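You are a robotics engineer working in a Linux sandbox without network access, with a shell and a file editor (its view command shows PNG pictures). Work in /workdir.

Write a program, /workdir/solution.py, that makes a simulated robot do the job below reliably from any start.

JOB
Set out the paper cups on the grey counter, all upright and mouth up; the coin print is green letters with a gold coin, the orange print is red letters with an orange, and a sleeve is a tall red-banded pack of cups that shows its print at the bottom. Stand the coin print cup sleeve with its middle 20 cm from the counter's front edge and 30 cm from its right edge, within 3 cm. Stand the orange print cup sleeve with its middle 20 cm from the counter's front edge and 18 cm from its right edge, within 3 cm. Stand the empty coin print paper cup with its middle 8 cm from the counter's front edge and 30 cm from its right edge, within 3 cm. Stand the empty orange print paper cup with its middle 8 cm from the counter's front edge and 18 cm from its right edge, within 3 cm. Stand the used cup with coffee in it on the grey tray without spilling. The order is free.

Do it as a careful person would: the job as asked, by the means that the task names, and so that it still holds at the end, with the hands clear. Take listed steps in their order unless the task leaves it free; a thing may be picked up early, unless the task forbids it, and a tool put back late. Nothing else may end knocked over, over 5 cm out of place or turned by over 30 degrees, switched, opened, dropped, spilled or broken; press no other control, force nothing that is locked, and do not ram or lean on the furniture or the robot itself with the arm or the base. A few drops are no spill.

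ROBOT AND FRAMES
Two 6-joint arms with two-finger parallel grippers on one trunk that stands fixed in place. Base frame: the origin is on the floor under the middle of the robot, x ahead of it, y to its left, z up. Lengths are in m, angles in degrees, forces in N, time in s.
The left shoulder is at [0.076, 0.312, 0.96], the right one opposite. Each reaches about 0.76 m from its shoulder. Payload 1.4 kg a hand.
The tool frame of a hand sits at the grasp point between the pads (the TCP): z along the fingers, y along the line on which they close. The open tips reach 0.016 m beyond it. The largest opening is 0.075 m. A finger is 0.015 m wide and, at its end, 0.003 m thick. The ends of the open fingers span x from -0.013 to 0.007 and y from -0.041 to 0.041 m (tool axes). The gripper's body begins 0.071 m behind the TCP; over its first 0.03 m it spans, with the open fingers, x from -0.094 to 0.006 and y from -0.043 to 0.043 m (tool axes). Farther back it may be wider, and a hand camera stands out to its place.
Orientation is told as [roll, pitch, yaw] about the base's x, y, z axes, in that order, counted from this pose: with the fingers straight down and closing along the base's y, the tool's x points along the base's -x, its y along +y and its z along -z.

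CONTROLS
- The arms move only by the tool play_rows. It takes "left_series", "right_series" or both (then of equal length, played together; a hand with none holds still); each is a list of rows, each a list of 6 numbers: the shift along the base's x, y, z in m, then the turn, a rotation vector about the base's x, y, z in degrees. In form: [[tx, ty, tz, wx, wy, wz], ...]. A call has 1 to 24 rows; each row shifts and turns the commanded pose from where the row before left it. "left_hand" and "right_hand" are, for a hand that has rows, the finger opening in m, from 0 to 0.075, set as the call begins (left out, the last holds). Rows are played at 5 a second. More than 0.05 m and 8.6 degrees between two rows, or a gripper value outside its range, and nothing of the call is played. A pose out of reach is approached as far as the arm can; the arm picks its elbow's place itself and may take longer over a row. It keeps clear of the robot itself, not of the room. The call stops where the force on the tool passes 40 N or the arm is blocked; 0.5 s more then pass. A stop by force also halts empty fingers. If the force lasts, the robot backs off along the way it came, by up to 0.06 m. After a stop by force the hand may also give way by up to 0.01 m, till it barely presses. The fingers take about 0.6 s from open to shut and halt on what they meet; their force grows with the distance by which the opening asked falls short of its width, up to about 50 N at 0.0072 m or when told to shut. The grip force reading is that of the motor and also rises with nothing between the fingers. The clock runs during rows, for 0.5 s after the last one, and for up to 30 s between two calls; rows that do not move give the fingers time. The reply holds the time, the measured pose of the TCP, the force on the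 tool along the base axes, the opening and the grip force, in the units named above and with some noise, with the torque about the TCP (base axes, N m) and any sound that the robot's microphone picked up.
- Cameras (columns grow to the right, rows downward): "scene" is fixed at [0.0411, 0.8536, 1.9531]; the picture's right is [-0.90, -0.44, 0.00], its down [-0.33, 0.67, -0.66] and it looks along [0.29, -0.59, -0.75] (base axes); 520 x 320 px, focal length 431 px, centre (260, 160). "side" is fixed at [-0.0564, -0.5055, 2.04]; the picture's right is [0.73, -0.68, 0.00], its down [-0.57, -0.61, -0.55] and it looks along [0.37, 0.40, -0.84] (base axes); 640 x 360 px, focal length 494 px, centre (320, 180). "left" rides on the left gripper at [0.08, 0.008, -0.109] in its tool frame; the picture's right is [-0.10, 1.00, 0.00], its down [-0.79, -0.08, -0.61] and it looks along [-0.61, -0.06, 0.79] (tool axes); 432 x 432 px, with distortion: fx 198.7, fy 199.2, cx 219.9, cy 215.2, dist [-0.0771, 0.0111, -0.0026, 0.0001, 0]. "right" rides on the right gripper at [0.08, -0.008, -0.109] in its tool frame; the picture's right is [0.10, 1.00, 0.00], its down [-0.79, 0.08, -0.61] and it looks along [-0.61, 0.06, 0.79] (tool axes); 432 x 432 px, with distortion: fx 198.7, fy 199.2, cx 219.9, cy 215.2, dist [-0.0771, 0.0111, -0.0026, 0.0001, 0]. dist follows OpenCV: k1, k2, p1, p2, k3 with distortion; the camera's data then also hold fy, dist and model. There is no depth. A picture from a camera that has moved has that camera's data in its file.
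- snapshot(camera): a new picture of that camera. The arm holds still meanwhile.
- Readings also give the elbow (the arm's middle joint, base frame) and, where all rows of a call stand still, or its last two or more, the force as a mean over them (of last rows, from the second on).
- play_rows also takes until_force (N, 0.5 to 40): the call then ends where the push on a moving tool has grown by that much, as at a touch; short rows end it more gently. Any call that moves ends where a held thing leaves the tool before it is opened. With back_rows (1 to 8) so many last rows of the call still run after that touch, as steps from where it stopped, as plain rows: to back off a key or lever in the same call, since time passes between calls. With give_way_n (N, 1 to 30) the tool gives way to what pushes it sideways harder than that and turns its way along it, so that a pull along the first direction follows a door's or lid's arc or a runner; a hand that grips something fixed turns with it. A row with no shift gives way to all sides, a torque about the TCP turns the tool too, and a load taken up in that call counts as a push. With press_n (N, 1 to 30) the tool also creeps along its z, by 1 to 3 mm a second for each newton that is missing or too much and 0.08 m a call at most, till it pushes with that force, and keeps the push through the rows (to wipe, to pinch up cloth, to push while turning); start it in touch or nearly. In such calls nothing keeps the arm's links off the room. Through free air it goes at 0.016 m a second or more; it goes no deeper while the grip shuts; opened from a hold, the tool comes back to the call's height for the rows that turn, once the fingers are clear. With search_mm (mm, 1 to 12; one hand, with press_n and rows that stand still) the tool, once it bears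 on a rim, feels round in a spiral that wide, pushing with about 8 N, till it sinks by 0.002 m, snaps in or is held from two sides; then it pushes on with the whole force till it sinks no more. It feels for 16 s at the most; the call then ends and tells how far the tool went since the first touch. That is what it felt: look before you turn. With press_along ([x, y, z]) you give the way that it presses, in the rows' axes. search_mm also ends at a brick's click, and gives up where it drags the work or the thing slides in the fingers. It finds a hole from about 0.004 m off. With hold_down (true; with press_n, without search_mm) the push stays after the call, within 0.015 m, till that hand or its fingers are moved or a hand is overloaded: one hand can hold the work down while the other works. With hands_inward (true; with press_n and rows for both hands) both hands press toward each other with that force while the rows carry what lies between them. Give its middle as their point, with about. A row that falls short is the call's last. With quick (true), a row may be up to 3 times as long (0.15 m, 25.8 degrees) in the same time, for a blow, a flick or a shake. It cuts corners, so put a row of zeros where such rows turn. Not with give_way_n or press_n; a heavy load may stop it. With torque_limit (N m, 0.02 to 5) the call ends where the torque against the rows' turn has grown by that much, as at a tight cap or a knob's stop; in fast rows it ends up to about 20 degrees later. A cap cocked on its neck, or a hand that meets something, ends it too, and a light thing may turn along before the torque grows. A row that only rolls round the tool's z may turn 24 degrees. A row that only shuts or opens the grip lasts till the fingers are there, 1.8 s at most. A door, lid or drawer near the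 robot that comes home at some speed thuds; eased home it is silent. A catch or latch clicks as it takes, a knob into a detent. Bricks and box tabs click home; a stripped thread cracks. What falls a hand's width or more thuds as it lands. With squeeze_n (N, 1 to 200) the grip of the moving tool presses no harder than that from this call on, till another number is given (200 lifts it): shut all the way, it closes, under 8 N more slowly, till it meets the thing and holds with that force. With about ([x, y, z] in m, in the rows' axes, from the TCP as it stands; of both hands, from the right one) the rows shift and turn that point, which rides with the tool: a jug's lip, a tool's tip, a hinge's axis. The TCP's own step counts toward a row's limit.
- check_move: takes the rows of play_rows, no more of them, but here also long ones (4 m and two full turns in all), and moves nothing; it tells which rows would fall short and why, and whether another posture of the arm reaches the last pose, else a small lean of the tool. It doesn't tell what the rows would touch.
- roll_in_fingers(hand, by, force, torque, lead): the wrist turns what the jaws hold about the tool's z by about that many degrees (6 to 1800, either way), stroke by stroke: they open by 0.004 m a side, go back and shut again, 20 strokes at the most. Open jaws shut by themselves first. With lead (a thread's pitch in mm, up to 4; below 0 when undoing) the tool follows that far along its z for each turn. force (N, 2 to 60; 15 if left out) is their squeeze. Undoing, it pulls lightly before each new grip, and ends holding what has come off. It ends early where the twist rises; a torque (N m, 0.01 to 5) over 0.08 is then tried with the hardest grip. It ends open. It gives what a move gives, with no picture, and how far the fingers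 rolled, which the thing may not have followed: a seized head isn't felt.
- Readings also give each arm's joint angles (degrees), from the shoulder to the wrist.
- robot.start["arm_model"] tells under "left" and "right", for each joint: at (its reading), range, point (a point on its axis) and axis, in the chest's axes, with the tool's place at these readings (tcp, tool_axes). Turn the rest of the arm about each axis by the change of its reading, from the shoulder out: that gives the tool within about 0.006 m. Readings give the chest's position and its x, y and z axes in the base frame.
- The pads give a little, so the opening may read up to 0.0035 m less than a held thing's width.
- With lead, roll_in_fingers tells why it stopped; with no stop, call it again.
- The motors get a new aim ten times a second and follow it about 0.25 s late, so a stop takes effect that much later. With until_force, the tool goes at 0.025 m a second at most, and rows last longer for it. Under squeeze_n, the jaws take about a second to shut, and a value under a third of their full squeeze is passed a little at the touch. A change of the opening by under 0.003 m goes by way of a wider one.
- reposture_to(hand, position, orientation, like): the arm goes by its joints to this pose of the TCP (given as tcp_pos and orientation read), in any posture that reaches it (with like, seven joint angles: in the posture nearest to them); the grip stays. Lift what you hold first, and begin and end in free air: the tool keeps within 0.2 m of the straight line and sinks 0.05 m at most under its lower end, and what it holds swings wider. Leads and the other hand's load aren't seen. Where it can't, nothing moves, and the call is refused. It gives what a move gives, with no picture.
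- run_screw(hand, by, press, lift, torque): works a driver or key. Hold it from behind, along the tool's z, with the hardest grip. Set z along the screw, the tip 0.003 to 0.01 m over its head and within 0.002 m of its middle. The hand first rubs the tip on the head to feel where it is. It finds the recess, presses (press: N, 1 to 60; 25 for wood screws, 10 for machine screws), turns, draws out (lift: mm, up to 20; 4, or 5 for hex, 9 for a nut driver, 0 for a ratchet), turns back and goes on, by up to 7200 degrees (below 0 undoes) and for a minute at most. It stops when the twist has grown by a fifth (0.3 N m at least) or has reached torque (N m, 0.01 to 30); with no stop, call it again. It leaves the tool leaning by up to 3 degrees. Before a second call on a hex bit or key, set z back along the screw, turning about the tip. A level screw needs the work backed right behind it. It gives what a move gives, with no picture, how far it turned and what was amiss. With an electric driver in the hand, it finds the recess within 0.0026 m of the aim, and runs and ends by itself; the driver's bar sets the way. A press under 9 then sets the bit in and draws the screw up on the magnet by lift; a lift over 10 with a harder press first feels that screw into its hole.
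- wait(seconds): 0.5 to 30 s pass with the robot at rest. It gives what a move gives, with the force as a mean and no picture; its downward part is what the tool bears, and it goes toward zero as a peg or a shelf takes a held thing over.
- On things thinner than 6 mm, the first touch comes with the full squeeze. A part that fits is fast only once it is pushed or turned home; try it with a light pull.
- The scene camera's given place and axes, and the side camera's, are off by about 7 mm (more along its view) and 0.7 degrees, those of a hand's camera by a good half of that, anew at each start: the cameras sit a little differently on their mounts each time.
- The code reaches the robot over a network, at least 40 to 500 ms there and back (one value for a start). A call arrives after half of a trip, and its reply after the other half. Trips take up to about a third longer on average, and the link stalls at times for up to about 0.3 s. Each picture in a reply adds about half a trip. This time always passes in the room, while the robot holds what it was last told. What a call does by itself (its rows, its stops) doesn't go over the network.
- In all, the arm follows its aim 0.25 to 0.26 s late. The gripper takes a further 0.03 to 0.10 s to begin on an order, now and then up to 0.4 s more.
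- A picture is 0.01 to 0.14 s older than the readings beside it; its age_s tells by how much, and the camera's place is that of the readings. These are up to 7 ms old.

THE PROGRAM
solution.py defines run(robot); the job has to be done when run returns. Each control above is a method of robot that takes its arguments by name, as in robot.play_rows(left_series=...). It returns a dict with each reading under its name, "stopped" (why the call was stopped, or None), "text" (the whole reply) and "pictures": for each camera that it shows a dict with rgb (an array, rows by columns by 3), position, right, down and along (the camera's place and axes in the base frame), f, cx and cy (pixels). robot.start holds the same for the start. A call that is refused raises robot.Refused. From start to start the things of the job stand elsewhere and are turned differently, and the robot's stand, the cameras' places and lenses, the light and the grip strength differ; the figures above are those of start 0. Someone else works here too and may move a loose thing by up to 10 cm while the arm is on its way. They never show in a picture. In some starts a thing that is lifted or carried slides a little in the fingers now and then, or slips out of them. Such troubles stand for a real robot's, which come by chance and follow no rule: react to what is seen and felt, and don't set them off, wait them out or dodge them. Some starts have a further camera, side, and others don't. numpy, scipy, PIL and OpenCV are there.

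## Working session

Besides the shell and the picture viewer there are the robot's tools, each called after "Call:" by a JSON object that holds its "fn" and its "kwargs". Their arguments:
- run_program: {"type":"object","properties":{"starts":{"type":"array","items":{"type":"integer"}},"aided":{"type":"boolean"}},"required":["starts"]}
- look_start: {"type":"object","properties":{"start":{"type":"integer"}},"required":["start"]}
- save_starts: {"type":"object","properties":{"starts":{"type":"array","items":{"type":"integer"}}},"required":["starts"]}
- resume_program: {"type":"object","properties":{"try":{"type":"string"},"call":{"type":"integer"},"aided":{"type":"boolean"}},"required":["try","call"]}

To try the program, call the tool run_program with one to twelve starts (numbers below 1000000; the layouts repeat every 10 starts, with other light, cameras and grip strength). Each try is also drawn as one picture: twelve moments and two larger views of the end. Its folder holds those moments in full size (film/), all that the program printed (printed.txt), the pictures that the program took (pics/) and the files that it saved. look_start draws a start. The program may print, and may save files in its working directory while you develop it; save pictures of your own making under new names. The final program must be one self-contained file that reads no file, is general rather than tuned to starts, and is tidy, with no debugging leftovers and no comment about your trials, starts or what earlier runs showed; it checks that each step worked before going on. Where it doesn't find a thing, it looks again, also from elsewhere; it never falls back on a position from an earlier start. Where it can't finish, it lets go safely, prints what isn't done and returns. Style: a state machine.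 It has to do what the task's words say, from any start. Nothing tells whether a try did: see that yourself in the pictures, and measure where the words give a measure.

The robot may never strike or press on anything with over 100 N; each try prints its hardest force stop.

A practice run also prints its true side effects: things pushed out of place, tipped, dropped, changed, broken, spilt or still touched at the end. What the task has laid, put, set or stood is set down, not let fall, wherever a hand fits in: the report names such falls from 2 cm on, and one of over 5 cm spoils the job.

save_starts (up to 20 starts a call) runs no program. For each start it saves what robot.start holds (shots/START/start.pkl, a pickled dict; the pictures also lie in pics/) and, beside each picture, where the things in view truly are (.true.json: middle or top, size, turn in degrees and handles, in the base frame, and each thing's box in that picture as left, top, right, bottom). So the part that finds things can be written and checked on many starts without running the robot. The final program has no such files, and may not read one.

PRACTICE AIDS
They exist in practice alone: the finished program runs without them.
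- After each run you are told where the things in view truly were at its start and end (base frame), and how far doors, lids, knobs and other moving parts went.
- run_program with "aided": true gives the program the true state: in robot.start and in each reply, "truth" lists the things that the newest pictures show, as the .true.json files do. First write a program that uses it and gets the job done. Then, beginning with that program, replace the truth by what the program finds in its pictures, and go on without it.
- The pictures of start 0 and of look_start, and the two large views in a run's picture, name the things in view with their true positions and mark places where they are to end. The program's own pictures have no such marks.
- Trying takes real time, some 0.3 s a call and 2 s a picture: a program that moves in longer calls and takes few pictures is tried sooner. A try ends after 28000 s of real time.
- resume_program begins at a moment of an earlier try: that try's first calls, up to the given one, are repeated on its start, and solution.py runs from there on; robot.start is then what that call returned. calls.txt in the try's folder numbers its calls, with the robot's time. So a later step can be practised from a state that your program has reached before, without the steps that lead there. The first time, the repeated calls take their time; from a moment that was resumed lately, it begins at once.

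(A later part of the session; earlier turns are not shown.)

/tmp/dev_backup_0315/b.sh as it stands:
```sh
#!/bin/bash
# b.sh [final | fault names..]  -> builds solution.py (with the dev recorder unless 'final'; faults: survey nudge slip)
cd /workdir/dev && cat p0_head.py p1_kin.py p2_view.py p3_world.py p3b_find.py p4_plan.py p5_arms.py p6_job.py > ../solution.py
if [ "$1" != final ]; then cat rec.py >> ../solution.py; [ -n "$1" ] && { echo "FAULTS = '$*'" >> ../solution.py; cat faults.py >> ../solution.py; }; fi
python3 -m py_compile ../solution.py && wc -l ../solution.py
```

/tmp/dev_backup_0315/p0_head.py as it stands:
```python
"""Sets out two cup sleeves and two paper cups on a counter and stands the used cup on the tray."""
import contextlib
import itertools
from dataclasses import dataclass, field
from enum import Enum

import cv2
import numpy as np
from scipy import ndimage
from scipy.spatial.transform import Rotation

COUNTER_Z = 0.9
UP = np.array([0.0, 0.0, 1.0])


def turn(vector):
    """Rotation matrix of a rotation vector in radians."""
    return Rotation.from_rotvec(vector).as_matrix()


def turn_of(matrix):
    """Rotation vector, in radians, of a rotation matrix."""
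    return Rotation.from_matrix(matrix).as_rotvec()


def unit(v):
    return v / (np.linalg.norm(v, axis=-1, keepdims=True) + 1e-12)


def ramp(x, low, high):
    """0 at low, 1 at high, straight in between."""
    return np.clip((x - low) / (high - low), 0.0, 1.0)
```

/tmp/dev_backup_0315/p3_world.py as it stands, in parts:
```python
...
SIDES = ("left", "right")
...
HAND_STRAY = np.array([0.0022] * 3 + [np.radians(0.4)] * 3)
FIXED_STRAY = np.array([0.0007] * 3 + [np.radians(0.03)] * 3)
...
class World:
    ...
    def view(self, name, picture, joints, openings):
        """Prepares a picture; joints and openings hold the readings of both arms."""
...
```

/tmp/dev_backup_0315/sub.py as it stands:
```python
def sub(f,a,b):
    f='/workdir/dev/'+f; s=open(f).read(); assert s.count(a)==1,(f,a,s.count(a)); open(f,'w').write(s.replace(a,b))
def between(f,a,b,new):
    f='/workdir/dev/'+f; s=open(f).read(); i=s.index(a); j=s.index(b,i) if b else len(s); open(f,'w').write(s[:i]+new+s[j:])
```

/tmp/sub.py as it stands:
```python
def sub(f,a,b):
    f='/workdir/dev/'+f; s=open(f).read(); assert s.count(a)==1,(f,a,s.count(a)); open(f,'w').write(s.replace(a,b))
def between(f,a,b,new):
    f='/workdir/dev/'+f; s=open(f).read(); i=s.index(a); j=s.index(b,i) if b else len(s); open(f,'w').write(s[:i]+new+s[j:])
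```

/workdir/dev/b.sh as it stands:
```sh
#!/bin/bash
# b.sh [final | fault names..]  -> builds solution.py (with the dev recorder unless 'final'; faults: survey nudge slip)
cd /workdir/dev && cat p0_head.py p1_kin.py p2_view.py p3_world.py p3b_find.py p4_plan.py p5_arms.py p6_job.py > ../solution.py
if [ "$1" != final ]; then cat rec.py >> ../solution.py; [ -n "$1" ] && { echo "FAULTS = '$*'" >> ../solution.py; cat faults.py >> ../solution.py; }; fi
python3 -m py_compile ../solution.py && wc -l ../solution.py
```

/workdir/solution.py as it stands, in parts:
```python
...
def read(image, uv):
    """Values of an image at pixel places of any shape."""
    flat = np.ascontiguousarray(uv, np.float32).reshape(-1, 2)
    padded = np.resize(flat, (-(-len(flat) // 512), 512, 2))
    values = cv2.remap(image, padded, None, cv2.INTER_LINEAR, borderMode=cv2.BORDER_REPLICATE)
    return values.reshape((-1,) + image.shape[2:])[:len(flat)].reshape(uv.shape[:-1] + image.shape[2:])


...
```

```bash
cd /workdir; sed -n '146,172p;242,262p' runs/038_start92/log.txt | cut -c1-170; echo ......; awk '/t=3[23][0-9]\.[0-9] call/{f=1} f' runs/038_start92/log.txt | grep "==\|MOVE\|held:\|target err\|width\|FAULT\|line" | cut -c1-150 | head -90
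```

```text
== -> LIFT t=109.7 call 88 real 195
   width 0.0625 2.2
   line l off [-1.6  0.9 -2.7] [ 0.2  0.4 -0.1] lead [ 0.  -0.5 -0.3 -0.8  0.   0.1] w 0.0581 3.8 F [-3.4, 2.3, -3.1]
      weak/shifted orange sleeve q 0.90 sight 0.70 [ 1.5 -1.5]
      weak/shifted coin sleeve q 0.89 sight 0.61 [-3.  0.]
      weak/shifted coin sleeve q 0.89 sight 0.61 [-3.  0.]
      weak/shifted orange sleeve q 0.90 sight 0.70 [ 1.5 -1.5]
   look #48 left stray [ 1.2 -2.7 -0.9] [ 0.4  0.1 -0. ] os:0.57/0.75 oc:0.29/0.83 counter:0.19/0.81
   look #49 scene stray [0.1 0.  0. ] [-0. -0.  0.] os:0.70/0.77 cs:0.61/0.69 counter:0.68/0.85
      target err [5.4 0. ] z 27.5 tilt 1 miss 
   held: moved by [-2.8  0.2 -7.5] foot z 27.3 clear 0.88
== -> RECOVER t=113.6 call 92 real 206
      weak/shifted orange sleeve q 0.89 sight 0.70 [ 1.5 -1.5]
      weak/shifted coin sleeve q 0.87 sight 0.61 [-3.  0.]
      weak/shifted coin sleeve q 0.87 sight 0.61 [-3.  0.]
      weak/shifted orange sleeve q 0.89 sight 0.70 [ 1.5 -1.5]
   look #50 left stray [ 1.1 -2.3 -0.9] [ 0.4  0.  -0. ] os:0.57/0.74 oc:0.27/0.79 counter:0.19/0.81
   look #51 scene stray [0.1 0.  0. ] [-0. -0.  0.] os:0.70/0.77 cs:0.61/0.70 counter:0.68/0.85
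      target err [ 3.4 -1.6] z 27.5 tilt 1 miss 
   held: moved by [ 0.2 -0.1  0.5] foot z 27.4 clear 0.89
== -> SET_DOWN t=116.0 call 95 real 212
   line l off [-1.1  0.4 -2.5] [ 0.1  0.3 -0.1] lead [ 0.  -0.4 -0.8 -0.6  0.1  0.1] w 0.0581 3.8 F [9.1, -6.7, 0.9]
   line l off [ 1.1 -0.1  2.3] [-0.2 -0.3 -0. ] lead [-0.  -0.3 -0.6 -0.6  0.1  0.1] w 0.0581 3.7 F [5.9, -3.9, 0.6]
== -> RELEASE t=119.6 call 97 real 218
   width 0.0581 3.7
== -> WITHDRAW t=121.9 call 98 real 221
   width 0.0751 0.0
== -> LIFT t=161.8 call 132 real 288
   width 0.0628 1.9
   line l off [-0.9  0.6 -3.3] [ 0.2  0.4 -0.1] lead [ 0.  -0.4 -1.1 -0.4  0.   0. ] w 0.0607 3.6 F [-6.0, 2.5, -4.9]
      weak/shifted coin sleeve q 0.85 sight 0.57 [-3.  0.]
      weak/shifted coin cup q 0.84 sight 0.45 [ 0.  -1.5]
      weak/shifted coin cup q 0.84 sight 0.45 [ 0.  -1.5]
      weak/shifted coin sleeve q 0.85 sight 0.57 [-3.  0.]
   look #71 left stray [ 0.6 -2.3 -0.4] [ 0.3 -0.   0.1] os:0.16/0.84 cs:0.17/0.70 cc:0.45/0.74 counter:0.21/0.87
   look #72 scene stray [-0.  -0.1  0.1] [-0.  0. -0.] os:0.82/0.78 cs:0.57/0.69 cc:0.16/0.82 counter:0.69/0.85
      target err [3.2 1.1] z 28.5 tilt 1 miss 
   held: moved by [ 1.8 -1.8 -7.5] foot z 27.4 clear 0.85
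== -> RECOVER t=166.3 call 137 real 299
   look #73 left stray [ 0.7 -2.7 -1. ] [ 0.2 -0.1  0.1] os:0.16/0.82 cs:0.21/0.77 cc:0.45/0.73 counter:0.21/0.87
   look #74 scene stray [-0.  -0.1  0.1] [-0.  0. -0.] os:0.82/0.78 cs:0.56/0.68 cc:0.16/0.83 counter:0.69/0.85
      target err [ 6.2 -2.3] z 29.5 tilt 1 miss 
   held: moved by [-1.4 -0.4  1.2] foot z 28.2 clear 0.84
== -> SET_DOWN t=168.9 call 140 real 304
   line l off [-0.5 -1.2  0. ] [0.1 0.1 0.1] lead [ 0.1 -0.4 -1.1 -0.5 -0.1  0.1] w 0.0607 3.2 F [12.9, -8.5, 2.0]
   line l off [0.6 1.2 2.5] [-0.1 -0.2  0.1] lead [ 0.  -0.4 -0.8 -0.6 -0.   0.1] w 0.0607 3.1 F [7.9, -5.8, 0.4]
== -> RELEASE t=172.9 call 142 real 310
   width 0.0607 3.1
......
== -> ALIGN t=328.0 call 264 real 569
   width 0.0749 0.0
      target err [ 2.5 -0.2] z -0.5 tilt 0 miss [ 2.7  0.5 -0.4]
== -> GRASP t=328.0 call 266 real 571
== -> LIFT t=333.4 call 268 real 580
   width 0.0593 3.2
   line l off [ -4.8  -0.1 -22.4] [ 1.4  2.  -0. ] lead [-0.   1.1 -2.   1.1 -0.1  0. ] w 0.0593 3.5 F [-4.6, 3.6, -1.3]
      target err [1.2 4.1] z 15.5 tilt 2 miss 
   held: moved by [-0.7 -0.1 -0.7] foot z 14.2 clear 0.91
== -> RECOVER t=340.3 call 274 real 596
      target err [2.4 2. ] z 15.5 tilt 2 miss 
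   held: moved by [-0.7 -0.4  0.8] foot z 14.9 clear 0.91
== -> SET_DOWN t=342.8 call 277 real 602
   line l off [-0.   0.2 -2.2] [0.  0.2 0.1] lead [-0.1 -0.7 -0.2 -1.  -0.1  0. ] w 0.0593 3.0 F [2.6, -1.1, -0.8]
   line l off [ 1.2 -0.7  3.5] [-0.2 -0.5  0. ] lead [-0.  -0.6 -0.2 -0.9 -0.2  0. ] w 0.0593 3.6 F [6.0, -3.1, 0.4]
== -> RELEASE t=348.7 call 281 real 612
   width 0.0593 3.6
== -> WITHDRAW t=350.9 call 282 real 615
   width 0.0751 0.1
   line l off [ 0.9  0.3 -1.6] [0.2 0.2 0.1] lead [-0.   0.2 -0.8  0.5  0.  -0.1] w 0.0751 0.1 F [10.4, -6.7, 1.7]
   line l off [0.5 0.1 0.3] [0.2 0.2 0.2] lead [-0.  -0.1 -0.2 -0.  -0.1 -0.1] w 0.0751 0.1 F [5.9, -4.5, 0.6]
   line l off [-0.5  0.8  1.4] [ 0.1 -0.   0.1] lead [-0.  -0.  -0.1 -0.2 -0.2 -0.1] w 0.0751 0.0 F [5.9, -3.5, 0.8]
      target err [ 8.7 -4.8] z -0.5 tilt 0 miss [-64.3  -0.3  14.9]
== -> RETREAT t=355.9 call 287 real 623
   width 0.0751 0.0
== -> PLAN t=361.4 call 288 real 629
== -> REACH t=361.4 call 291 real 635
   MOVE used cup left dip 32 head [-22.5 -60. ] to [0.581 0.17 ] n 15 cost 16.0
      target err [ 4.7 -1.9] z -0.5 tilt 0 miss [-205.2  150.4  179.4]
      target err [ 4.9 -2.3] z -0.5 tilt 0 miss [-73.1  -1.1  92. ]
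      target err [ 4.9 -2.5] z -0.5 tilt 0 miss [-70.7  -2.5  55.1]
   line l off [-0.5  1.7  0.9] [0.2 0.1 0.2] lead [-0.1 -0.  -0.1 -0.2  0.  -0. ] w 0.0751 0.1 F [-0.4, -0.3, 2.5]
== -> APPROACH t=374.7 call 301 real 655
      target err [ 4.5 -1.7] z -0.5 tilt 0 miss [-59.4   1.6  14.1]
   line l off [ 0.7 -1.1 -0.7] [-0.3 -0.  -0.1] lead [-0.1 -0.1 -0.1  0.1  0.1  0.1] w 0.0751 0.1 F [-4.0, 2.9, -0.4]
      target err [ 5.6 -3. ] z -0.5 tilt 0 miss [-40.2  -1.1  -0.6]
   line l off [ 0.1  0.3 -0.5] [-0.   0.  -0.1] lead [-0.1 -0.1 -0.2  0.1  0.2  0.1] w 0.0751 0.0 F [-4.9, 2.4, 0.0]
   line l off [-0.3  0.2  0.2] [-0.1 -0.   0.1] lead [-0.1 -0.  -0.4  0.3  0.2  0.1] w 0.0751 0.0 F [-5.4, 3.6, -0.9]
   line l off [-0.3  0.3 -0.3] [-0.2 -0.1  0.2] lead [-0.1  0.1 -0.7  0.6  0.2  0.2] w 0.0751 0.0 F [-5.8, 3.5, -1.2]
== -> ALIGN t=383.5 call 309 real 669
   width 0.0751 0.0
      target err [ 4.4 -2.4] z -0.5 tilt 0 miss [ 1.8 -0.8  0.1]
== -> GRASP t=383.5 call 311 real 671
== -> LIFT t=388.3 call 313 real 678
   width 0.0619 2.3
   line l off [ 0.7 -1.   1.7] [-0.1  0.  -0.2] lead [-0.1 -0.3 -0.3 -0.5  0.2  0.1] w 0.0619 2.4 F [8.9, -5.8, 0.0]
      target err [3. 0.] z 37.5 tilt 2 miss 
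   held: moved by [ 4.6 -3.3 -1.7] foot z 36.7 clear 0.83
== -> CARRY t=391.7 call 317 real 686
      target err [ 7.  -4.3] z 35.5 tilt 2 miss 
   held: moved by [-3.3  1.9  2.5] foot z 35.2 clear 0.93
== -> CARRY t=395.1 call 320 real 694
      target err [3.6 1. ] z 37.5 tilt 2 miss 
   held: moved by [-0.1 -0.7  0.5] foot z 38.0 clear 0.97
== -> CARRY t=398.4 call 323 real 701
      target err [ 6.3 45.8] z 37.5 tilt 2 miss 
   held: moved by [-0.6  1.1  1.2] foot z 39.1 clear 0.95
== -> CARRY t=400.8 call 326 real 707
   held: moved by [-1.3 -1.3  1.2] foot z 38.7 clear 0.83
== -> SET_DOWN t=403.4 call 329 real 714
   line l off [-0.5 -0.   1.4] [ 0.1 -0.3  0.1] lead [-0.1 -0.3 -1.1 -0.  -0.6  0.2] w 0.0619 1.6 F [0.4, 0.4, 1.2]
   line l off [1.  0.5 3. ] [-0.2 -0.4 -0.3] lead [-0.1 -0.3 -0.8 -0.1 -0.4  0.1] w 0.0619 2.1 F [-7.9, -0.3, -1.9]
== -> RELEASE t=407.6 call 331 real 720
   width 0.0619 2.1
== -> WITHDRAW t=409.9 call 332 real 723
   width 0.0746 0.1
   line l off [-1.6 -0.6 -3.5] [ 0.   0.6 -0.1] lead [-0.2 -0.1 -0.7  0.4  0.2  0.1] w 0.0746 0.0 F [2.1, -1.0, -2.0]
   line l off [1.  0.6 1.1] [0.1 0.3 0.2] lead [-0.1 -0.2 -0.3  0.   0.   0.2] w 0.0746 0.1 F [4.2, -0.6, -0.3]
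   line l off [0.3 0.4 1.3] [ 0.2  0.  -0.1] lead [-0.1 -0.2  0.  -0.4 -0.1  0.1] w 0.0746 0.1 F [8.9, -0.4, -0.3]
== -> RETREAT t=415.1 call 337 real 732
   width 0.0746 0.1
== -> PLAN t=419.8 call 338 real 737
== -> REACH t=419.8 call 341 real 742
   MOVE orange cup right dip 21 head [-37.5  30. ] to [ 0.433 -0.25 ] n 20 cost 22.3
      target err [ 4.3 -1.8] z -0.5 tilt 0 miss [-100.4 -167.9  186.9]
      target err [ 4.3 -1.7] z -0.5 tilt 0 miss [-70.    3.5  92.3]
      target err [ 4.3 -1.7] z -0.5 tilt 0 miss [-67.3   6.3  60. ]
   line r off [ 0.7 -0.3 -0.6] [-0.2  0.1 -0.1] lead [-0.1  0.2 -1.2  0.8  0.   0. ] w 0.0745 0.1 F [2.3, 2.2, 1.1]
== -> APPROACH t=432.7 call 351 real 760
      target err [ 5.6 -2. ] z -0.5 tilt 0 miss [-60.6  -1.8  12.1]
   line r off [0.6 1.1 2.3] [ 0.2  0.1 -0.3] lead [-0.1 -0.1 -0.2 -0.3  0.1 -0.4] w 0.0745 0.1 F [-7.2, -3.2, -0.7]
      target err [ 5.5 -1.9] z -0.5 tilt 0 miss [-39.4   0.9   2.2]
   line r off [0.4 0.8 1.5] [ 0.2 -0.   0.1] lead [-0.  -0.1  0.1 -0.5 -0.  -0.4] w 0.0745 0.0 F [-9.5, -3.4, -0.9]
   line r off [ 0.6 -0.9 -0.4] [ 0.1 -0.   0. ] lead [ 0.  -0.  -0.1 -0.3 -0.1 -0.4] w 0.0745 0.1 F [-6.3, -2.6, 0.4]
   line r off [-0.6 -1.3 -2.6] [-0.5  0.3  0.3] lead [ 0.   0.1 -0.8  0.3 -0.1  0.1] w 0.0745 0.1 F [-12.1, -5.3, -1.6]
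== -> ALIGN t=441.1 call 359 real 772
   width 0.0745 0.1
      target err [ 4.9 -0.7] z -0.5 tilt 0 miss [ 0.9 -0.9 -2.6]
== -> GRASP t=441.1 call 361 real 775
== -> LIFT t=446.0 call 363 real 781
```

```bash
cd /workdir; cat dev/p3_world.py
```

```text
# ---------------------------------------------------------------- the world as the pictures show it

SIDES = ("left", "right")
TRAY_HALF, TRAY_RIM, TRAY_FLOOR = np.array([0.215, 0.16]), 0.022, 0.004
EDGE_INSET = 0.004   # the counter's lit top ends this far inside its edges
WORK_AREA = ((0.24, 0.90), (-0.55, 0.62))
HAND_STRAY = np.array([0.0022] * 3 + [np.radians(0.4)] * 3)
FIXED_STRAY = np.array([0.0007] * 3 + [np.radians(0.03)] * 3)
COARSE, FINE = (4, 3, 2.5, 2, 1.5, 1.5, 1, 1), (2, 1.5, 1.5, 1, 1)


def grid(xs, ys, step):
    return np.stack(np.meshgrid(np.arange(xs[0], xs[1] + 1e-6, step), np.arange(ys[0], ys[1] + 1e-6, step)), -1).reshape(-1, 2)


def patch(middle, radius, step):
    return middle + grid((-radius, radius), (-radius, radius), step)


def at_height(xy, z):
    return np.concatenate([xy, np.broadcast_to(z, np.shape(xy)[:-1])[..., None]], -1)


def flat_turn(angle):
    return about(2, angle)[..., :2, :2]


def rectangle_room(xy, half):
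    over = np.abs(xy) - half
    return -np.linalg.norm(np.maximum(over, 0), axis=-1) - np.minimum(over.max(-1), 0)


class Belief:
    """Named groups of numbers with a joint covariance; a fit moves `value`, `accept` makes it the new prior."""

    def __init__(self):
        self.index = {}
        self.mean = self.value = np.zeros(0)
        self.cov = self.fitted = np.zeros((0, 0))

    def __getitem__(self, key):
        return self.value[self.index[key]]

    def reset(self, key, value, spread):
        if key not in self.index:
            self.index[key] = slice(len(self.mean), len(self.mean) + len(value))
            self.mean, self.value = np.append(self.mean, value), np.append(self.value, value)
            self.cov = np.pad(self.cov, (0, len(value)))
        own = self.index[key]
        self.mean[own] = self.value[own] = value
        self.cov[own], self.cov[:, own] = 0, 0
        self.cov[own, own] = spread if np.ndim(spread) == 2 else np.diag(np.square(spread))
        self.fitted = self.cov.copy()

    def loosen(self, key, spread):
        self.cov[self.index[key], self.index[key]] += np.diag(np.square(spread))

    def accept(self):
        self.mean, self.cov = self.value.copy(), self.fitted.copy()


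@dataclass
class Match:
    xy: np.ndarray
    quality: float
    sight: float


@dataclass(eq=False)
class Thing:
    """A cup or a sleeve; its place and height are kept in the belief."""
    sleeve: bool
    role: str = ""
    floor: float = COUNTER_Z
    held: bool = False
    moved: bool = False   # found in a new place, where it has yet to be measured from all cameras
    alarms: int = 0       # how often it has seemed to be gone from its place
    inks: np.ndarray = field(default_factory=lambda: np.zeros(2))   # green and red print seen
    coffee: float = 0.0


class World:
    """Cups, sleeves, counter and tray, together with the errors of the arms' readings and of the cameras."""

    def __init__(self, start):
        self.belief = Belief()
        self.things = []
        self.tray = None
        self.colour = {}
        self.shoulder, self.given_mount, self.mount = {}, {}, {}
        self.mount_shifts = {side: [] for side in SIDES}
        self.random = np.random.default_rng(0)
        for side in SIDES:
            joints = start["arm_model"][side]["point"]
            self.shoulder[side] = np.add(start["chest position"], [joints[0][0], joints[0][1], joints[1][2]])
            tcp, axes = read_pose(start, side)
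            view = View(side, start["pictures"][side])
            self.given_mount[side] = axes.T @ (view.eye - tcp), axes.T @ view.axes
            self.belief.reset(side, np.zeros(9), self.arm_prior(side))
        self.fixed = sorted(name for name in start["pictures"] if name not in SIDES)
        for name in self.fixed:
            self.belief.reset(name, np.zeros(6), [0.007] * 3 + [np.radians(0.6)] * 3)

    # --- arms: offsets of the six joints and a shift of the shoulder

    def arm_prior(self, side):
        """Joint offsets of a few degrees that leave the TCP nearly right when the fingers point down."""
        self.belief.reset(side, np.zeros(9), np.ones(9))
        cov = np.diag(np.square([*np.radians([0.7, 1.0, 1.6, 4.5, 2.2, 2.2]), 0.025, 0.012, 0.012]))
        slope = self.arm_slope(side, np.radians([0, 25, 95, 60, 0, 0]))[:3]
        return cov - cov @ slope.T @ np.linalg.inv(slope @ cov @ slope.T + 0.007 ** 2 * np.eye(3)) @ slope @ cov

    def true_pose(self, side, joints):
        """Where the tool truly is at these joint readings."""
        errors = self.belief[side]
        return forward(self.shoulder[side] + errors[6:], joints + errors[:6])

    def balls(self, side, joints):
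        errors = self.belief[side]
        return robot_balls(self.shoulder[side] + errors[6:], joints + errors[:6])

    def joints_for(self, side, tcp, axes):
        """The joint readings at which the tool truly has this pose."""
        errors = self.belief[side]
        return inverse(self.shoulder[side] + errors[6:], tcp, axes) - errors[:6]

    def arm_slope(self, side, joints):
        """How the tool's shift and turn depend on the arm's errors."""
        tcp, axes = self.true_pose(side, joints + 1e-5 * np.eye(7, 6, -1))
        change = np.hstack([tcp[1:] - tcp[0], turn_of(axes[1:] @ axes[0].T)]).T / 1e-5
        return np.hstack([change, np.eye(6, 3)])

    # --- pictures

    def view(self, name, picture, joints, openings):
        """Prepares a picture; joints and openings hold the readings of both arms."""
        view = View(name, picture)
        if name in SIDES:
            offset, lens = self.given_mount[name]
            axes = view.axes @ lens.T
            tcp = view.eye - axes @ offset
            view.joints = inverse(self.shoulder[name], tcp, axes)
            if len(self.mount_shifts[name]) < 3:
                self.mount_shifts[name].append(calibrate_mount(view, (tcp, axes)))
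                self.mount[name] = offset + np.median(self.mount_shifts[name], 0), lens
        self.place(view)
        for side in SIDES:
            if side == name:
                view.block_own_hand(openings[side])
            else:
                view.block(*self.balls(side, joints[side]))
        view.read_colours(self.counter_colour(view))
        return view

    def counter_colour(self, view):
        """The colour that this picture gives to the lit counter round the known things."""
        places = grid(*WORK_AREA, 0.01)
        if self.standing():
            distance = np.min([np.linalg.norm(places - self.xy(thing), axis=1) for thing in self.standing()], 0)
            places = places[(distance > 0.06) & (distance < 0.16)]
        spots = at_height(places, COUNTER_Z)
        colours = read(view.rgb, view.project(spots))[self.in_sight(view, spots)]
        if len(colours) > 100 or view.name not in self.colour:
            colours = colours if len(colours) > 100 else view.rgb.reshape(-1, 3)[::37]
            light = colours.mean(1)
            self.colour[view.name] = np.median(colours[light >= np.percentile(light, 65)], 0)
        return self.colour[view.name]

    def place(self, view):
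        """Puts a view at its believed pose; returns how that pose depends on the belief."""
        if view.joints is None:
            errors = self.belief[view.name] + view.stray
            view.eye = view.pivot = view.given[0] + errors[:3]
            view.axes = turn(errors[3:]) @ view.given[1]
            return np.eye(6)
        tcp, axes = self.true_pose(view.name, view.joints)
        view.tool = tcp, axes = tcp + view.stray[:3], turn(view.stray[3:]) @ axes
        offset, lens = self.mount[view.name]
        view.eye, view.axes, view.pivot = tcp + axes @ offset, axes @ lens, tcp
        return self.arm_slope(view.name, view.joints)

    def xy(self, thing):
        return self.belief[thing][:2].copy()

    def foot(self, thing):
        return at_height(self.xy(thing), thing.floor)

    def height(self, thing):
        return self.belief[thing][2]

    def standing(self):
        return [thing for thing in self.things if not thing.held]

    def put(self, thing, xy, spread):
        """Forgets where a thing was and takes it to stand near xy."""
        known = thing in self.belief.index
        height = self.height(thing) if known else SLEEVE_HEIGHT if thing.sleeve else CUP_HEIGHT
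        self.belief.reset(thing, [*xy, height], [spread, spread, (0.001 if known else 0.004) if thing.sleeve else 0.0002])
        thing.floor = self.floor_at(xy)

    def in_sight(self, view, points, but=None):
        seen = view.shows(view.project(points))
        for other in self.things:
            if other is not but:
                seen &= ~crosses(view.eye, points, self.foot(other), self.height(other), BAND_RADIUS + 0.002)[1]
        return seen

    # --- counter and tray

    def on_counter(self, place):
        """Base x and y of a place given by its distances from the counter's front and right edges."""
        counter = self.belief["counter"]
        return counter[:2] + np.asarray(place) @ flat_turn(counter[2]).T

    def from_edges(self, xy):
        counter = self.belief["counter"]
        return (xy - counter[:2]) @ flat_turn(counter[2])

    def tray_room(self, xy):
        """Distance inward from the tray's outer edge; below zero outside it."""
        return rectangle_room((xy - self.tray[:2]) @ flat_turn(self.tray[2]), TRAY_HALF)

    def floor_at(self, xy):
        return COUNTER_Z + TRAY_FLOOR * (self.tray is not None and self.tray_room(xy) > 0)

    # --- fitting outlines to edges

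    def outlines(self, view):
        """For each thing and the counter: its outline and how the points move with its numbers."""
        for thing in self.standing():
            pieces = outline(view.eye, self.foot(thing), self.height(thing))
            motion = np.tile(np.eye(3), (len(pieces[0]), 1, 1))
            motion[:, 2, 2] = (pieces[0][:, 2] - thing.floor) / self.height(thing)
            yield thing, pieces, motion
        if "counter" in self.belief.index:
            spots = at_height(self.on_counter(EDGE_INSET + np.array([[0, 0.01], [0, 0.42], [0.01, 0], [0.42, 0]])), COUNTER_Z)
            pieces = join([stretch(*spots[:2], 40, (-1, 0, 0), BRIGHT_INSIDE), stretch(*spots[2:], 40, (0, -1, 0), BRIGHT_INSIDE)])
            motion = np.tile(np.eye(3), (80, 1, 1))
            motion[:, :, 2] = np.cross(UP, pieces[0] - at_height(self.belief["counter"][:2], COUNTER_Z))
            yield "counter", pieces, motion

    def fit(self, views, spreads=FINE):
        """Moves the belief until the outlines lie on the edges in these views."""
        belief, count = self.belief, len(self.belief.mean)
        prior = np.linalg.inv(belief.cov)
        for spread in spreads:
            info, drive = np.pad(prior, (0, 6 * len(views))), np.pad(prior @ (belief.mean - belief.value), (0, 6 * len(views)))
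            for k, view in enumerate(views):
                own = slice(count + 6 * k, count + 6 * k + 6)
                stiffness = (FIXED_STRAY if view.joints is None else HAND_STRAY) ** -2
                info[own, own] += np.diag(stiffness)
                drive[own] -= stiffness * view.stray
                pose_slope = self.place(view)
                view.support = {}
                for key, (points, tangents, outward, sort), motion in self.outlines(view):
                    seen = self.in_sight(view, points, key)
                    if seen.sum() < 8:
                        continue
                    points = points[seen]
                    uv, normal = view.normals(points, tangents[seen], outward[seen])
                    offset, trust = view.find_edges(uv, normal, sort[seen], spread)
                    view.support[key] = seen.mean(), trust.mean()
                    pull = view.pull(points, normal)
                    slope = np.zeros((len(points), len(drive)))
                    slope[:, own] = -np.hstack([pull, np.cross(points - view.pivot, pull)])
                    slope[:, belief.index[view.name]] = slope[:, own] @ pose_slope
                    slope[:, belief.index[key]] = np.einsum("ni,nij->nj", pull, motion[seen])
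                    weighed = slope.T * trust / (1.5 * spread) ** 2
                    info += weighed @ slope
                    drive += weighed @ offset
            cov = np.linalg.inv(info)
            step = cov @ drive
            belief.value, belief.fitted = belief.value + step[:count], cov[:count, :count]
            for view, change in zip(views, step[count:].reshape(-1, 6)):
                view.stray = view.stray + change
        for view in views:
            self.place(view)

    # --- searching by colour

    @staticmethod
    def probes(eye, feet, sleeve):
        """Points on and beside things at these places: (points, weight, whether they test the band's red)."""
        ahead = unit((feet - eye) * (1, 1, 0))[:, None]
        aside = np.cross(UP, ahead)

        def spots(offsets):
            offsets = np.array(list(offsets))
            return feet[:, None] + offsets[:, :1] * ahead + offsets[:, 1:2] * aside + offsets[:, 2:] * UP

        def hoops(heights, radius, angles):
            return spots((-radius(z) * np.cos(a), radius(z) * np.sin(a), z) for z in heights for a in np.radians(angles))

        def beside(heights, radius):
            return spots((0, s * radius(z), z) for z in heights for s in (-1, 1))

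        front = (-90, -40, 0, 40, 90)
        groups = [(hoops((0.006, 0.024, 0.042, 0.06), lambda z: 0.88 * wall_radius(z), front), 0.5 if sleeve else 0.7, False),
                  (beside((0.015, 0.04, 0.065), lambda z: 1.3 * wall_radius(z)), -0.15, False)]
        if sleeve:
            groups += [(hoops((0.128, 0.146, 0.164), lambda z: 0.88 * BAND_RADIUS, front), 0.5, True),
                       (beside((0.135, 0.155), lambda z: 1.3 * BAND_RADIUS), -0.15, True)]
        else:
            groups.append((hoops((0.074,), lambda z: 0.85 * RIM_RADIUS, range(0, 360, 45)), 0.3, False))
        return groups

    def cover(self, view, but=None):
        """Distance to the known things at each pixel; zero where their own paper or band explains the colour."""
        depth = np.full(view.blocked.shape, 9.0, np.float32)
        hoop = level_direction(np.linspace(0, 2 * np.pi, 16, endpoint=False))
        parts = []
        for thing in self.things:
            if thing is not but:
                foot, top = self.foot(thing), self.height(thing)
                parts.append((0.0, foot, (0, FOOT_RADIUS), (CUP_HEIGHT, RIM_RADIUS)))
                if thing.sleeve:
                    parts.append((np.hypot(*(foot - view.eye)[:2]), foot, (CUP_HEIGHT, BAND_RADIUS), (top, BAND_RADIUS)))
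                    parts.append((0.0, foot, *((share * top, BAND_RADIUS) for share in BAND_SPAN)))
        for distance, foot, *ends in sorted(parts, key=lambda part: -part[0]):
            uv = view.project(np.vstack([foot + z * UP + (radius + 0.002) * hoop for z, radius in ends]))
            if uv.min() > -999:
                cv2.fillConvexPoly(depth, cv2.convexHull(np.clip(uv, -2000, 2000).round().astype(np.int32)), float(distance))
        return depth

    def likeness(self, view, places, thing):
        """How much this view shows such a thing at each place (1 fully, below 0 not), and the share of it in sight."""
        feet, depth = at_height(places, thing.floor), self.cover(view, thing)
        distance = np.linalg.norm(places - view.eye[:2], axis=1)[:, None]
        score = share = 0
        for points, weight, band in self.probes(view.eye, feet, thing.sleeve):
            uv = view.project(points)
            free = view.shows(uv) & (read(depth, uv) > distance)
            value = read(view.band if band else view.cup, uv)
            score = score + weight * ((value if weight > 0 else np.maximum(value, 0)) * free).mean(1)
            share = share + max(weight, 0) * free.mean(1)
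        return score, share

    def sharpness(self, view, places, thing):
        """How well such a thing's outline lies on edges at each of these close places, and the share in sight."""
        middle = places.mean(0)
        height = self.height(thing) if thing in self.things else SLEEVE_HEIGHT if thing.sleeve else CUP_HEIGHT
        points, tangents, outward, sort = outline(view.eye, at_height(middle, self.floor_at(middle)), height)
        seen = self.in_sight(view, points, thing)
        if not seen.any():
            return np.zeros(len(places)), 0.0
        normal = view.normals(points[seen], tangents[seen], outward[seen])[1]
        uv = view.project(points[seen] + at_height(places - middle, 0.0)[:, None])
        return view.edge_strength(uv, normal, sort[seen])[1].mean(1), seen.mean()

    def match(self, views, thing, xy, radius=0.012):
        """The best place for the thing close to xy, how good it looks there, and in how many views' worth."""
        places = patch(xy, radius, 0.0015)
        total, quality, sight = np.zeros(len(places)), 0.0, 0.0
        for view in views:
            edges, share = self.sharpness(view, places, thing)
            if share > 0.2:
                score = 0.4 * self.likeness(view, places, thing)[0] + 2 * (edges - 0.3) * share
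                total, quality, sight = total + score, quality + score.max(), sight + share
        return Match(places[np.argmax(total)], quality / (sight + 0.15), sight)

    def search(self, views, thing, places):
        """The best match for the thing at any of these places."""
        for other in self.standing():
            if other is not thing:
                places = places[np.linalg.norm(places - self.xy(other), axis=1) > 0.062]
        score = sum(self.likeness(view, places, thing)[0] for view in views)
        matches = []
        for _ in range(6):
            best = places[np.argmax(score)]
            matches.append(self.match(views, thing, best))
            score[np.linalg.norm(places - best, axis=1) < 0.025] = -np.inf
        return max(matches, key=lambda match: match.quality)

    def align(self, view):
        """Coarse search, within the doubt about a view's pose, for the pose that puts the things on their colours."""
        groups = [group for thing in self.standing() for group in self.probes(view.eye, self.foot(thing)[None], thing.sleeve)]
        slope, own = self.place(view), self.belief.index[view.name]
        doubt = 1.5 * slope @ self.belief.fitted[own, own] @ slope.T + np.diag(2 * (HAND_STRAY if view.name in SIDES else FIXED_STRAY) ** 2)
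        cov, stiffness = doubt, np.linalg.inv(doubt)
        for blur, count in ((5, 1500), (4, 500), (3, 300), (2, 300), (1.5, 300)):
            maps = [cv2.GaussianBlur(np.maximum(image, 0), (0, 0), blur) for image in (view.cup, view.band)]
            tries = self.random.multivariate_normal(np.zeros(6), cov, count)
            total = view.stray + tries
            score = -0.01 * np.einsum("ni,ij,nj->n", total, stiffness, total)
            for points, weight, band in groups:
                moved = (points - view.pivot - tries[:, None, :3]) @ turn(tries[:, 3:]) + view.pivot
                uv = view.project(moved)
                score += weight * (1 + band) * ((read(maps[band], uv) - 0.3) * view.shows(uv)).mean(1)
            best = tries[np.argsort(-score)[:20]]
            view.stray = view.stray + best.mean(0)
            cov = 1.5 * np.cov(best.T) + 0.003 * doubt
            self.place(view)
```

```bash
cd /workdir; cat dev/p3b_find.py; dev/b.sh final; python3 -m pyflakes solution.py 2>&1 | head; awk 'length>135' solution.py | wc -l; grep -n "truth\|open(\|pickle\|log(\|start[0-9]\|DEV\|FAULT\|TODO" solution.py; python3 - <<'E'
import ast,re,collections
src=open('/workdir/solution.py').read(); t=ast.parse(src)
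names=collections.Counter(re.findall(r'[A-Za-z_]\w*',src))
defs=set()
for n in ast.walk(t):
    if isinstance(n,(ast.FunctionDef,ast.ClassDef)): defs.add(n.name)
    if isinstance(n,ast.Name) and isinstance(n.ctx,ast.Store): defs.add(n.id)
    if isinstance(n,ast.Attribute) and isinstance(n.ctx,ast.Store): defs.add(n.attr)
print('used once:',[d for d in defs if names[d]==1])
E
```

```text
# ---------------------------------------------------------------- finding and following things

COFFEE = "used cup"
PLAIN, CLEAR, FAINT = 0.85, 0.72, 0.12   # qualities of a match: beyond doubt, good enough, and no match
IN_SIGHT = 0.45                          # so much of an outline has to be in sight for a match to count
UPRIGHT = 0.63                           # the edges of an upright thing's outline earn more trust than this
NUDGE = 0.13                             # how far from its last place a thing is looked for
MOST_ALARMS = 4                          # a thing that seems to move more often is judged only from all cameras together
PLAY = 0.003                             # a held thing's rim is this much wider than the opening reads


def askew(views, thing):
    """Whether these fitted views fail to show the outline that the thing has when it stands upright."""
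    share, trust = np.transpose([view.support.get(thing, (0, 0)) for view in views])
    return share @ trust < UPRIGHT * share.sum()


class Scene(World):
    """The world together with the searches that fill it and keep it up to date."""

    def discover(self, views):
        """Searches the work area afresh for two sleeves and three cups; what shows poorly is left out."""
        self.things = []
        for sleeve in (True, True, False, False, False):
            thing = Thing(sleeve)
            match = self.search(views, thing, grid(*WORK_AREA, 0.008))
            if match.quality > CLEAR and match.sight > 0.5:
                self.things.append(thing)
                self.put(thing, match.xy, 0.03)

    def edge_line(self, views, origin, yaws, outward, span):
        """The best of the counter edges at these yaws: its distance out from the origin, its yaw and its score."""
        distances = np.arange(0.03, 0.36, 0.002)
        out = level_direction(yaws + outward)[:, None, None]
        along = np.cross(UP, out)
        points = at_height(origin, COUNTER_Z) + distances[:, None, None] * out + np.linspace(*span, 30)[:, None] * along
        total = 0
        for view in views:
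            uv, normal = view.normals(points, along, out)
            inside = ramp(read(view.light, view.project(points - 0.015 * out)), 0.5, 0.75)
            score = ((view.edge_strength(uv, normal, BRIGHT_INSIDE)[1] * inside - 0.2) * self.in_sight(view, points)).mean(-1)
            total = total + ndimage.maximum_filter1d(score, 3) + 0.2 * score
        k, i = np.unravel_index(np.argmax(total), total.shape)
        return distances[i], yaws[k], total[k, i]

    def find_counter(self, views):
        """Finds the counter's front and right edges, outward from the things; returns whether both are plain."""
        places = np.array([self.xy(thing) for thing in self.things])
        origin = places.min(0) + 0.02
        ahead, yaw, front = self.edge_line(views, origin, np.radians(np.arange(-8, 8.1, 0.5)), np.pi, (-0.33, 0.0))
        aside, _, right = self.edge_line(views, origin, yaw + np.radians([-1, 0, 1]), -np.pi / 2, (0.02 - ahead, 0.36 - ahead))
        self.belief.reset("counter", [*(origin - flat_turn(yaw) @ (ahead, aside)), yaw], [0.02, 0.02, 0.05])
        return min(front, right) > 0.5

    def tray_scores(self, views):
        """Poses of the tray (x, y and yaw) and how well each fits a dull grey rectangle on the lighter counter."""
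        step, yaws = 0.01, np.radians(np.arange(-20, 20.1, 2))
        places = grid((0.2, 0.95), (-0.3, 0.95), step)
        spots, dull, sight = np.array([at_height(places, COUNTER_Z + z) for z in (0, TRAY_RIM)]), 0.0, 0.0
        for view in views:
            uv, seen = view.project(spots), self.in_sight(view, spots).all(0)
            dull = dull + seen * (read(view.grey, uv) * (2 * ramp(read(view.light, uv), 0.9, 0.72) - 1)).min(0)
            sight = sight + seen
        dull = (dull / (sight + 0.3) * (self.from_edges(places).min(1) > 0.01)).reshape(np.unique(places[:, 1]).size, -1)
        stencil, scores = patch(np.zeros(2), 30 * step, step), []
        for yaw in yaws:
            room = rectangle_room(stencil @ flat_turn(yaw), TRAY_HALF)
            weight = np.where(room > 0, 1 + 2 * (room < 0.04), -3.0 * (room > -0.04)).reshape(61, 61)
            scores.append(cv2.filter2D(dull, -1, weight / np.abs(weight).sum(), borderType=cv2.BORDER_CONSTANT))
        return np.vstack([at_height(places, yaw) for yaw in yaws]), np.ravel(scores)

    def find_tray(self, views):
        """Finds the tray; returns whether it is plain."""
        poses, scores = self.tray_scores(views)
        self.tray = poses[np.argmax(scores)] if scores.max() > 0.35 else None
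        return self.tray is not None

    def read_prints(self, view):
        """Adds what this view shows of each thing's inks and of dark coffee in its mouth."""
        for thing in self.standing():
            if view.support.get(thing, (0, 0))[1] > 0.55:
                foot = self.foot(thing)
                facing = np.arctan2(*(view.eye - foot)[1::-1])
                heights = np.linspace(0.038, 0.057, 8)[:, None, None]
                wall = foot + heights * UP + wall_radius(heights) * level_direction(facing + np.linspace(-1.1, 1.1, 30))
                sharp = min(view.focal[0] / np.linalg.norm(view.eye - foot) / 600, 1.0) ** 2
                inks = read(view.inks, view.project(wall)) * self.in_sight(view, wall, thing)[..., None]
                thing.inks += sharp * inks.mean((0, 1))
                mouth = at_height(patch(foot[:2], 0.02, 0.004), thing.floor + CUP_HEIGHT)
                dark = ramp(read(view.light, view.project(mouth)), 0.4, 0.25) * self.in_sight(view, mouth, thing)
                thing.coffee = max(thing.coffee, dark.mean())

    def name_things(self):
        """Gives each thing its role, by the coffee and the green ink seen; returns whether that is beyond doubt."""
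        def green(thing):
            return thing.inks[0] / (thing.inks.sum() + 0.01)

        used, *cups = sorted((thing for thing in self.things if not thing.sleeve), key=lambda thing: -thing.coffee)
        used.role, sure = COFFEE, used.coffee > cups[0].coffee + 0.15
        for kind, pair in (("cup", cups), ("sleeve", [thing for thing in self.things if thing.sleeve])):
            orange, coin = sorted(pair, key=green)
            orange.role, coin.role = "orange " + kind, "coin " + kind
            sure &= green(coin) > 2 * green(orange) + 0.1
        return sure

    def survey(self, views):
        """Works out the whole layout from these views; returns what could not be made out, or None."""
        for count, view in enumerate(views, 1):
            if count > 1:
                self.align(view)
            self.fit(views[:count], COARSE)
        self.discover(views)
        self.fit(views, COARSE)
        if len(self.things) < 5 or sum(thing.sleeve for thing in self.things) != 2:
            return "two upright sleeves and three upright cups"
        if not self.find_counter(views):
            return "the counter's edges"
        self.fit(views, COARSE)
        if not self.find_tray(views):
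            return "the tray"
        for thing in self.things:
            self.put(thing, self.xy(thing), 0.03)
        self.fit(views)
        for view in views:
            self.read_prints(view)
        return None if self.name_things() else "the prints and the coffee"

    def presence(self, views, thing):
        """How the thing shows at its place, and the views that count for it: not those that graze the counter from afar."""
        xy = self.xy(thing)
        views = [view for view in views if view.eye[2] > COUNTER_Z + 0.12 or np.linalg.norm(view.eye[:2] - xy) < 0.28]
        return self.match(views, thing, xy, radius=0.003), views

    def shift_of(self, views, thing):
        """Checks a thing's place; where it has gone, takes on the new one. Returns how far, inf if it is lost."""
        old, (here, views) = self.xy(thing), self.presence(views, thing)
        if here.sight == 0 or here.quality > PLAIN:
            return 0.0
        there = self.search(views, thing, patch(old, NUDGE, 0.006))
        if there.sight > IN_SIGHT and there.quality > max(PLAIN, here.quality + 0.4):
            self.put(thing, there.xy, 0.01)
            thing.alarms, thing.moved = thing.alarms + 1, True
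            return np.linalg.norm(there.xy - old)
        if here.sight > IN_SIGHT and here.quality < FAINT:
            thing.alarms += 1
            return np.inf
        return 0.0

    def tray_shift(self, views):
        """Checks the tray's place; where it has gone, takes on the new one. Returns how far."""
        poses, scores = self.tray_scores(views)
        distances, best = np.linalg.norm(poses[:, :2] - self.tray[:2], axis=1), np.argmax(scores)
        if scores[best] < max(0.25, scores[distances < 0.016].max() + 0.05):
            return 0.0
        self.tray = poses[best]
        return distances[best]

    def settle(self, views):
        """Fits new views with and without a coarse search first, and keeps what puts more outline on edges."""
        fits = []
        for search in (True, False):
            self.belief.value = self.belief.mean.copy()
            for view in views:
                view.stray = np.zeros(6)
                if search and view.name in SIDES:
                    self.align(view)
            self.fit(views, COARSE)
            support = sum(share * (trust - 0.3) for view in views for share, trust in view.support.values())
            fits.append((support, self.belief.value, [view.stray for view in views]))
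        _, self.belief.value, strays = max(fits, key=lambda fit: fit[0])
        for view, stray in zip(views, strays):
            view.stray = stray
        self.fit(views, FINE[-1:])

    def track(self, views):
        """Takes in new views; returns the farthest that a thing has been moved, inf if one is lost."""
        self.settle(views)
        watched = [thing for thing in self.standing() if thing.alarms < MOST_ALARMS or len(views) > 2]
        watched.sort(key=lambda thing: self.presence(views, thing)[0].quality)
        shift = max([self.tray_shift(views)] + [self.shift_of(views, thing) for thing in watched])
        if shift:
            self.fit(views, COARSE)
        self.belief.accept()
        return shift

    def hold(self, thing, foot):
        """Takes a thing to be in a hand, with its foot at this point."""
        self.put(thing, foot[:2], 0.01)
        thing.floor, thing.held = foot[2], True

    def find_held(self, view, thing, opening):
        """Where the foot of the thing in this view's hand is, and how clearly its outline shows there."""
        foot, across = self.foot(thing), view.tool[1][:, 1]
        frame = np.array([np.cross(across, UP), across, UP])
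        squash = max(1 - (opening + PLAY) / (2 * RIM_RADIUS), 0)   # the fingers press a cup oval
        for spans, step in ((((-15, 15), (-5, 5), (-45, 10)), 1.25), (((-2, 2),) * 3, 0.5)):
            points, tangents, outward, sort = outline(view.eye, foot, self.height(thing))
            points = points - squash * np.outer((points - foot) @ across, across)
            seen = view.shows(view.project(points))
            normal = view.normals(points[seen], tangents[seen], outward[seen])[1]
            shifts = np.array(list(itertools.product(*(np.arange(low, high + 0.1, step) for low, high in spans)))) @ frame / 1000
            uv = view.project(points[seen] + shifts[:, None])
            score = (view.edge_strength(uv, normal, sort[seen])[1] * view.shows(uv)).sum(1) / max(seen.sum(), 20)
            best = np.argmax(score - 4 * np.linalg.norm(shifts, axis=1))
            foot = foot + shifts[best]
        return foot, score[best]
1671 ../solution.py
python3.13: No module named pyflakes
1
286:        red, green, blue = np.moveaxis(np.log(colour), -1, 0)
342:    light = np.log(view.rgb.mean(2) + 8)
1286:    def is_open(self, side):
1290:        return self.width(side) > SHUT + 0.004 and not self.is_open(side)
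1322:            if self.is_open(side):
used once: ['release', 'recover', 'grasp', 'plan', '__getitem__', 'set_down', 'withdraw', 'approach', 'retreat']
```

```bash
cd /workdir/dev; awk 'length>130{print FILENAME": "FNR": "length}' p[0-6]*_*.py; python3 - <<'E'
from sub import *
sub('p3_world.py','''        doubt = 1.5 * slope @ self.belief.fitted[own, own] @ slope.T + np.diag(2 * (HAND_STRAY if view.name in SIDES else FIXED_STRAY) ** 2)
''','''        stray = HAND_STRAY if view.name in SIDES else FIXED_STRAY
        doubt = 1.5 * slope @ self.belief.fitted[own, own] @ slope.T + np.diag(2 * stray ** 2)
''')
E
./b.sh final; python3 - <<'E'
import re
s=open('/workdir/solution.py').read()
print('runs of 3+ blank lines:',len(re.findall(r'\n\n\n\n',s)), 'trailing ws:',len(re.findall(r' +\n',s)), 'longest',max(map(len,s.splitlines())))
print([l for l in s.splitlines() if l.startswith('# ---')])
E
sed -n 25,42p ../solution.py; tail -5 ../solution.py
```

```text
p2_view.py: 150: 132
p3_world.py: 238: 131
p3_world.py: 379: 140
p4_plan.py: 125: 133
p4_plan.py: 164: 132
p4_plan.py: 263: 133
p5_arms.py: 89: 133
p6_job.py: 11: 133
p6_job.py: 16: 131
p6_job.py: 82: 131
1672 ../solution.py
runs of 3+ blank lines: 1 trailing ws: 0 longest 133
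['# ---------------------------------------------------------------- arm geometry', '# ---------------------------------------------------------------- things and their outlines', '# ---------------------------------------------------------------- pictures', '# ---------------------------------------------------------------- the world as the pictures show it', '# ---------------------------------------------------------------- finding and following things', '# ---------------------------------------------------------------- planning', '# ---------------------------------------------------------------- moving the arms', '# ---------------------------------------------------------------- the job']

def unit(v):
    return v / (np.linalg.norm(v, axis=-1, keepdims=True) + 1e-12)


def ramp(x, low, high):
    """0 at low, 1 at high, straight in between."""
    return np.clip((x - low) / (high - low), 0.0, 1.0)


# ---------------------------------------------------------------- arm geometry

UPPER_ARM, FOREARM, FOREARM_BEND, WRIST_LINK = 0.264, 0.2522, np.radians(13.76), 0.074
SHOULDER_OFFSET, WRIST_MOTOR = 0.02, 0.055
WRIST_TO_TCP = np.array([0.044, 0.0, 0.1663])
JOINT_LIMITS = np.radians([[-140, 140], [-85, 115], [26, 172], [-85, 85], [-85, 85], [-115, 115]])
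LEVEL_TOOL = np.array([[0.0, 0.0, 1.0], [0.0, 1.0, 0.0], [-1.0, 0.0, 0.0]])
DOWN_TOOL = np.diag([-1.0, 1.0, -1.0])
        return State.PLAN


def run(robot):
    Job(robot).run()
```

```bash
cd /workdir/dev; python3 - <<'E'
s=open('p6_job.py').read(); open('p6_job.py','w').write('\n\n'+s.lstrip('\n'))
s=open('p5_arms.py').read(); open('p5_arms.py','w').write(s.rstrip('\n')+'\n')
E
./b.sh final; python3 -c "
import re;s=open('/workdir/solution.py').read();print([s[m.end():m.end()+80] for m in re.finditer(r'\n\n\n\n',s)])"; md5sum ../solution.py; cp ../solution.py final_candidate_1.py; cat final.py
```

```text
1672 ../solution.py
['# ---------------------------------------------------------------- finding and f']
46711c54a2096091aef26c4049cc600d  ../solution.py
# final.py RUN.. : true end errors (aided logs only)
import sys,pickle,numpy as np
G={'coin print cup sleeve':(.2,.3),'orange print cup sleeve':(.2,.18),'coin print paper cup':(.08,.3),'orange print paper cup':(.08,.18)}
ALL=[]
for d in sys.argv[1:]:
    st,calls=pickle.load(open(d+'/rec.pkl','rb'))
    T=[t for n,k,r in calls[-3:] for t in r.get('truth',[])]; A=[t for r in [st]+[c[2] for c in calls] for t in r.get('truth',[])]
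    if not T: print(d,'no truth'); continue
    c=[t for t in A if t['name']=='service counter'][0]; corner=np.array(c['top'][:2])-[.13,.77]; s=''
    for n,g in G.items():
        e=min((np.array(t['centre'][:2])-corner-g for t in T if t['name']==n),key=np.linalg.norm,default=np.array([9,9.])); s+=' %6.1f %6.1f |'%tuple(e*1000)
        if np.linalg.norm(e)<0.03: ALL.append(e)
    print(d[5:],s,'yaw',c.get('yaw'))
print('mean',np.mean(ALL,0)*1000,'sd',np.std(ALL,0)*1000,'max',np.linalg.norm(ALL,axis=1).max()*1000)
```

```bash
cd /workdir/dev; python3 - <<'E'
s=open('p3b_find.py').read(); open('p3b_find.py','w').write('\n\n'+s.lstrip('\n'))
s=open('p3_world.py').read(); open('p3_world.py','w').write(s.rstrip('\n')+'\n')
E
./b.sh final; python3 -c "
import re;s=open('/workdir/solution.py').read();print([s[m.end():m.end()+80] for m in re.finditer(r'\n\n\n\n',s)], len(re.findall(r'[^\n]\n\n# ---',s)))"; md5sum ../solution.py; cp ../solution.py final_candidate_1.py
```

```text
1671 ../solution.py
[] 1
1f805d77b09dbfd917d5f7b57c3f18f8  ../solution.py
```

```bash
cd /workdir/dev; python3 - <<'E'
import glob
parts=['p0_head.py','p1_kin.py','p2_view.py','p3_world.py','p3b_find.py','p4_plan.py','p5_arms.py','p6_job.py']
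for i,f in enumerate(parts):
    s=open(f).read().strip('\n')+'\n'
    open(f,'w').write(('\n\n' if i else '')+s)
E
./b.sh final; python3 -c "
import re;s=open('/workdir/solution.py').read();print(len(re.findall(r'\n\n\n\n',s)), len(re.findall(r'[^\n]\n\n# ---',s)))"; md5sum ../solution.py; cp ../solution.py final_candidate_1.py
```

```text
1672 ../solution.py
0 0
a98b1f5cd4afe813f64b055558362ab9  ../solution.py
```

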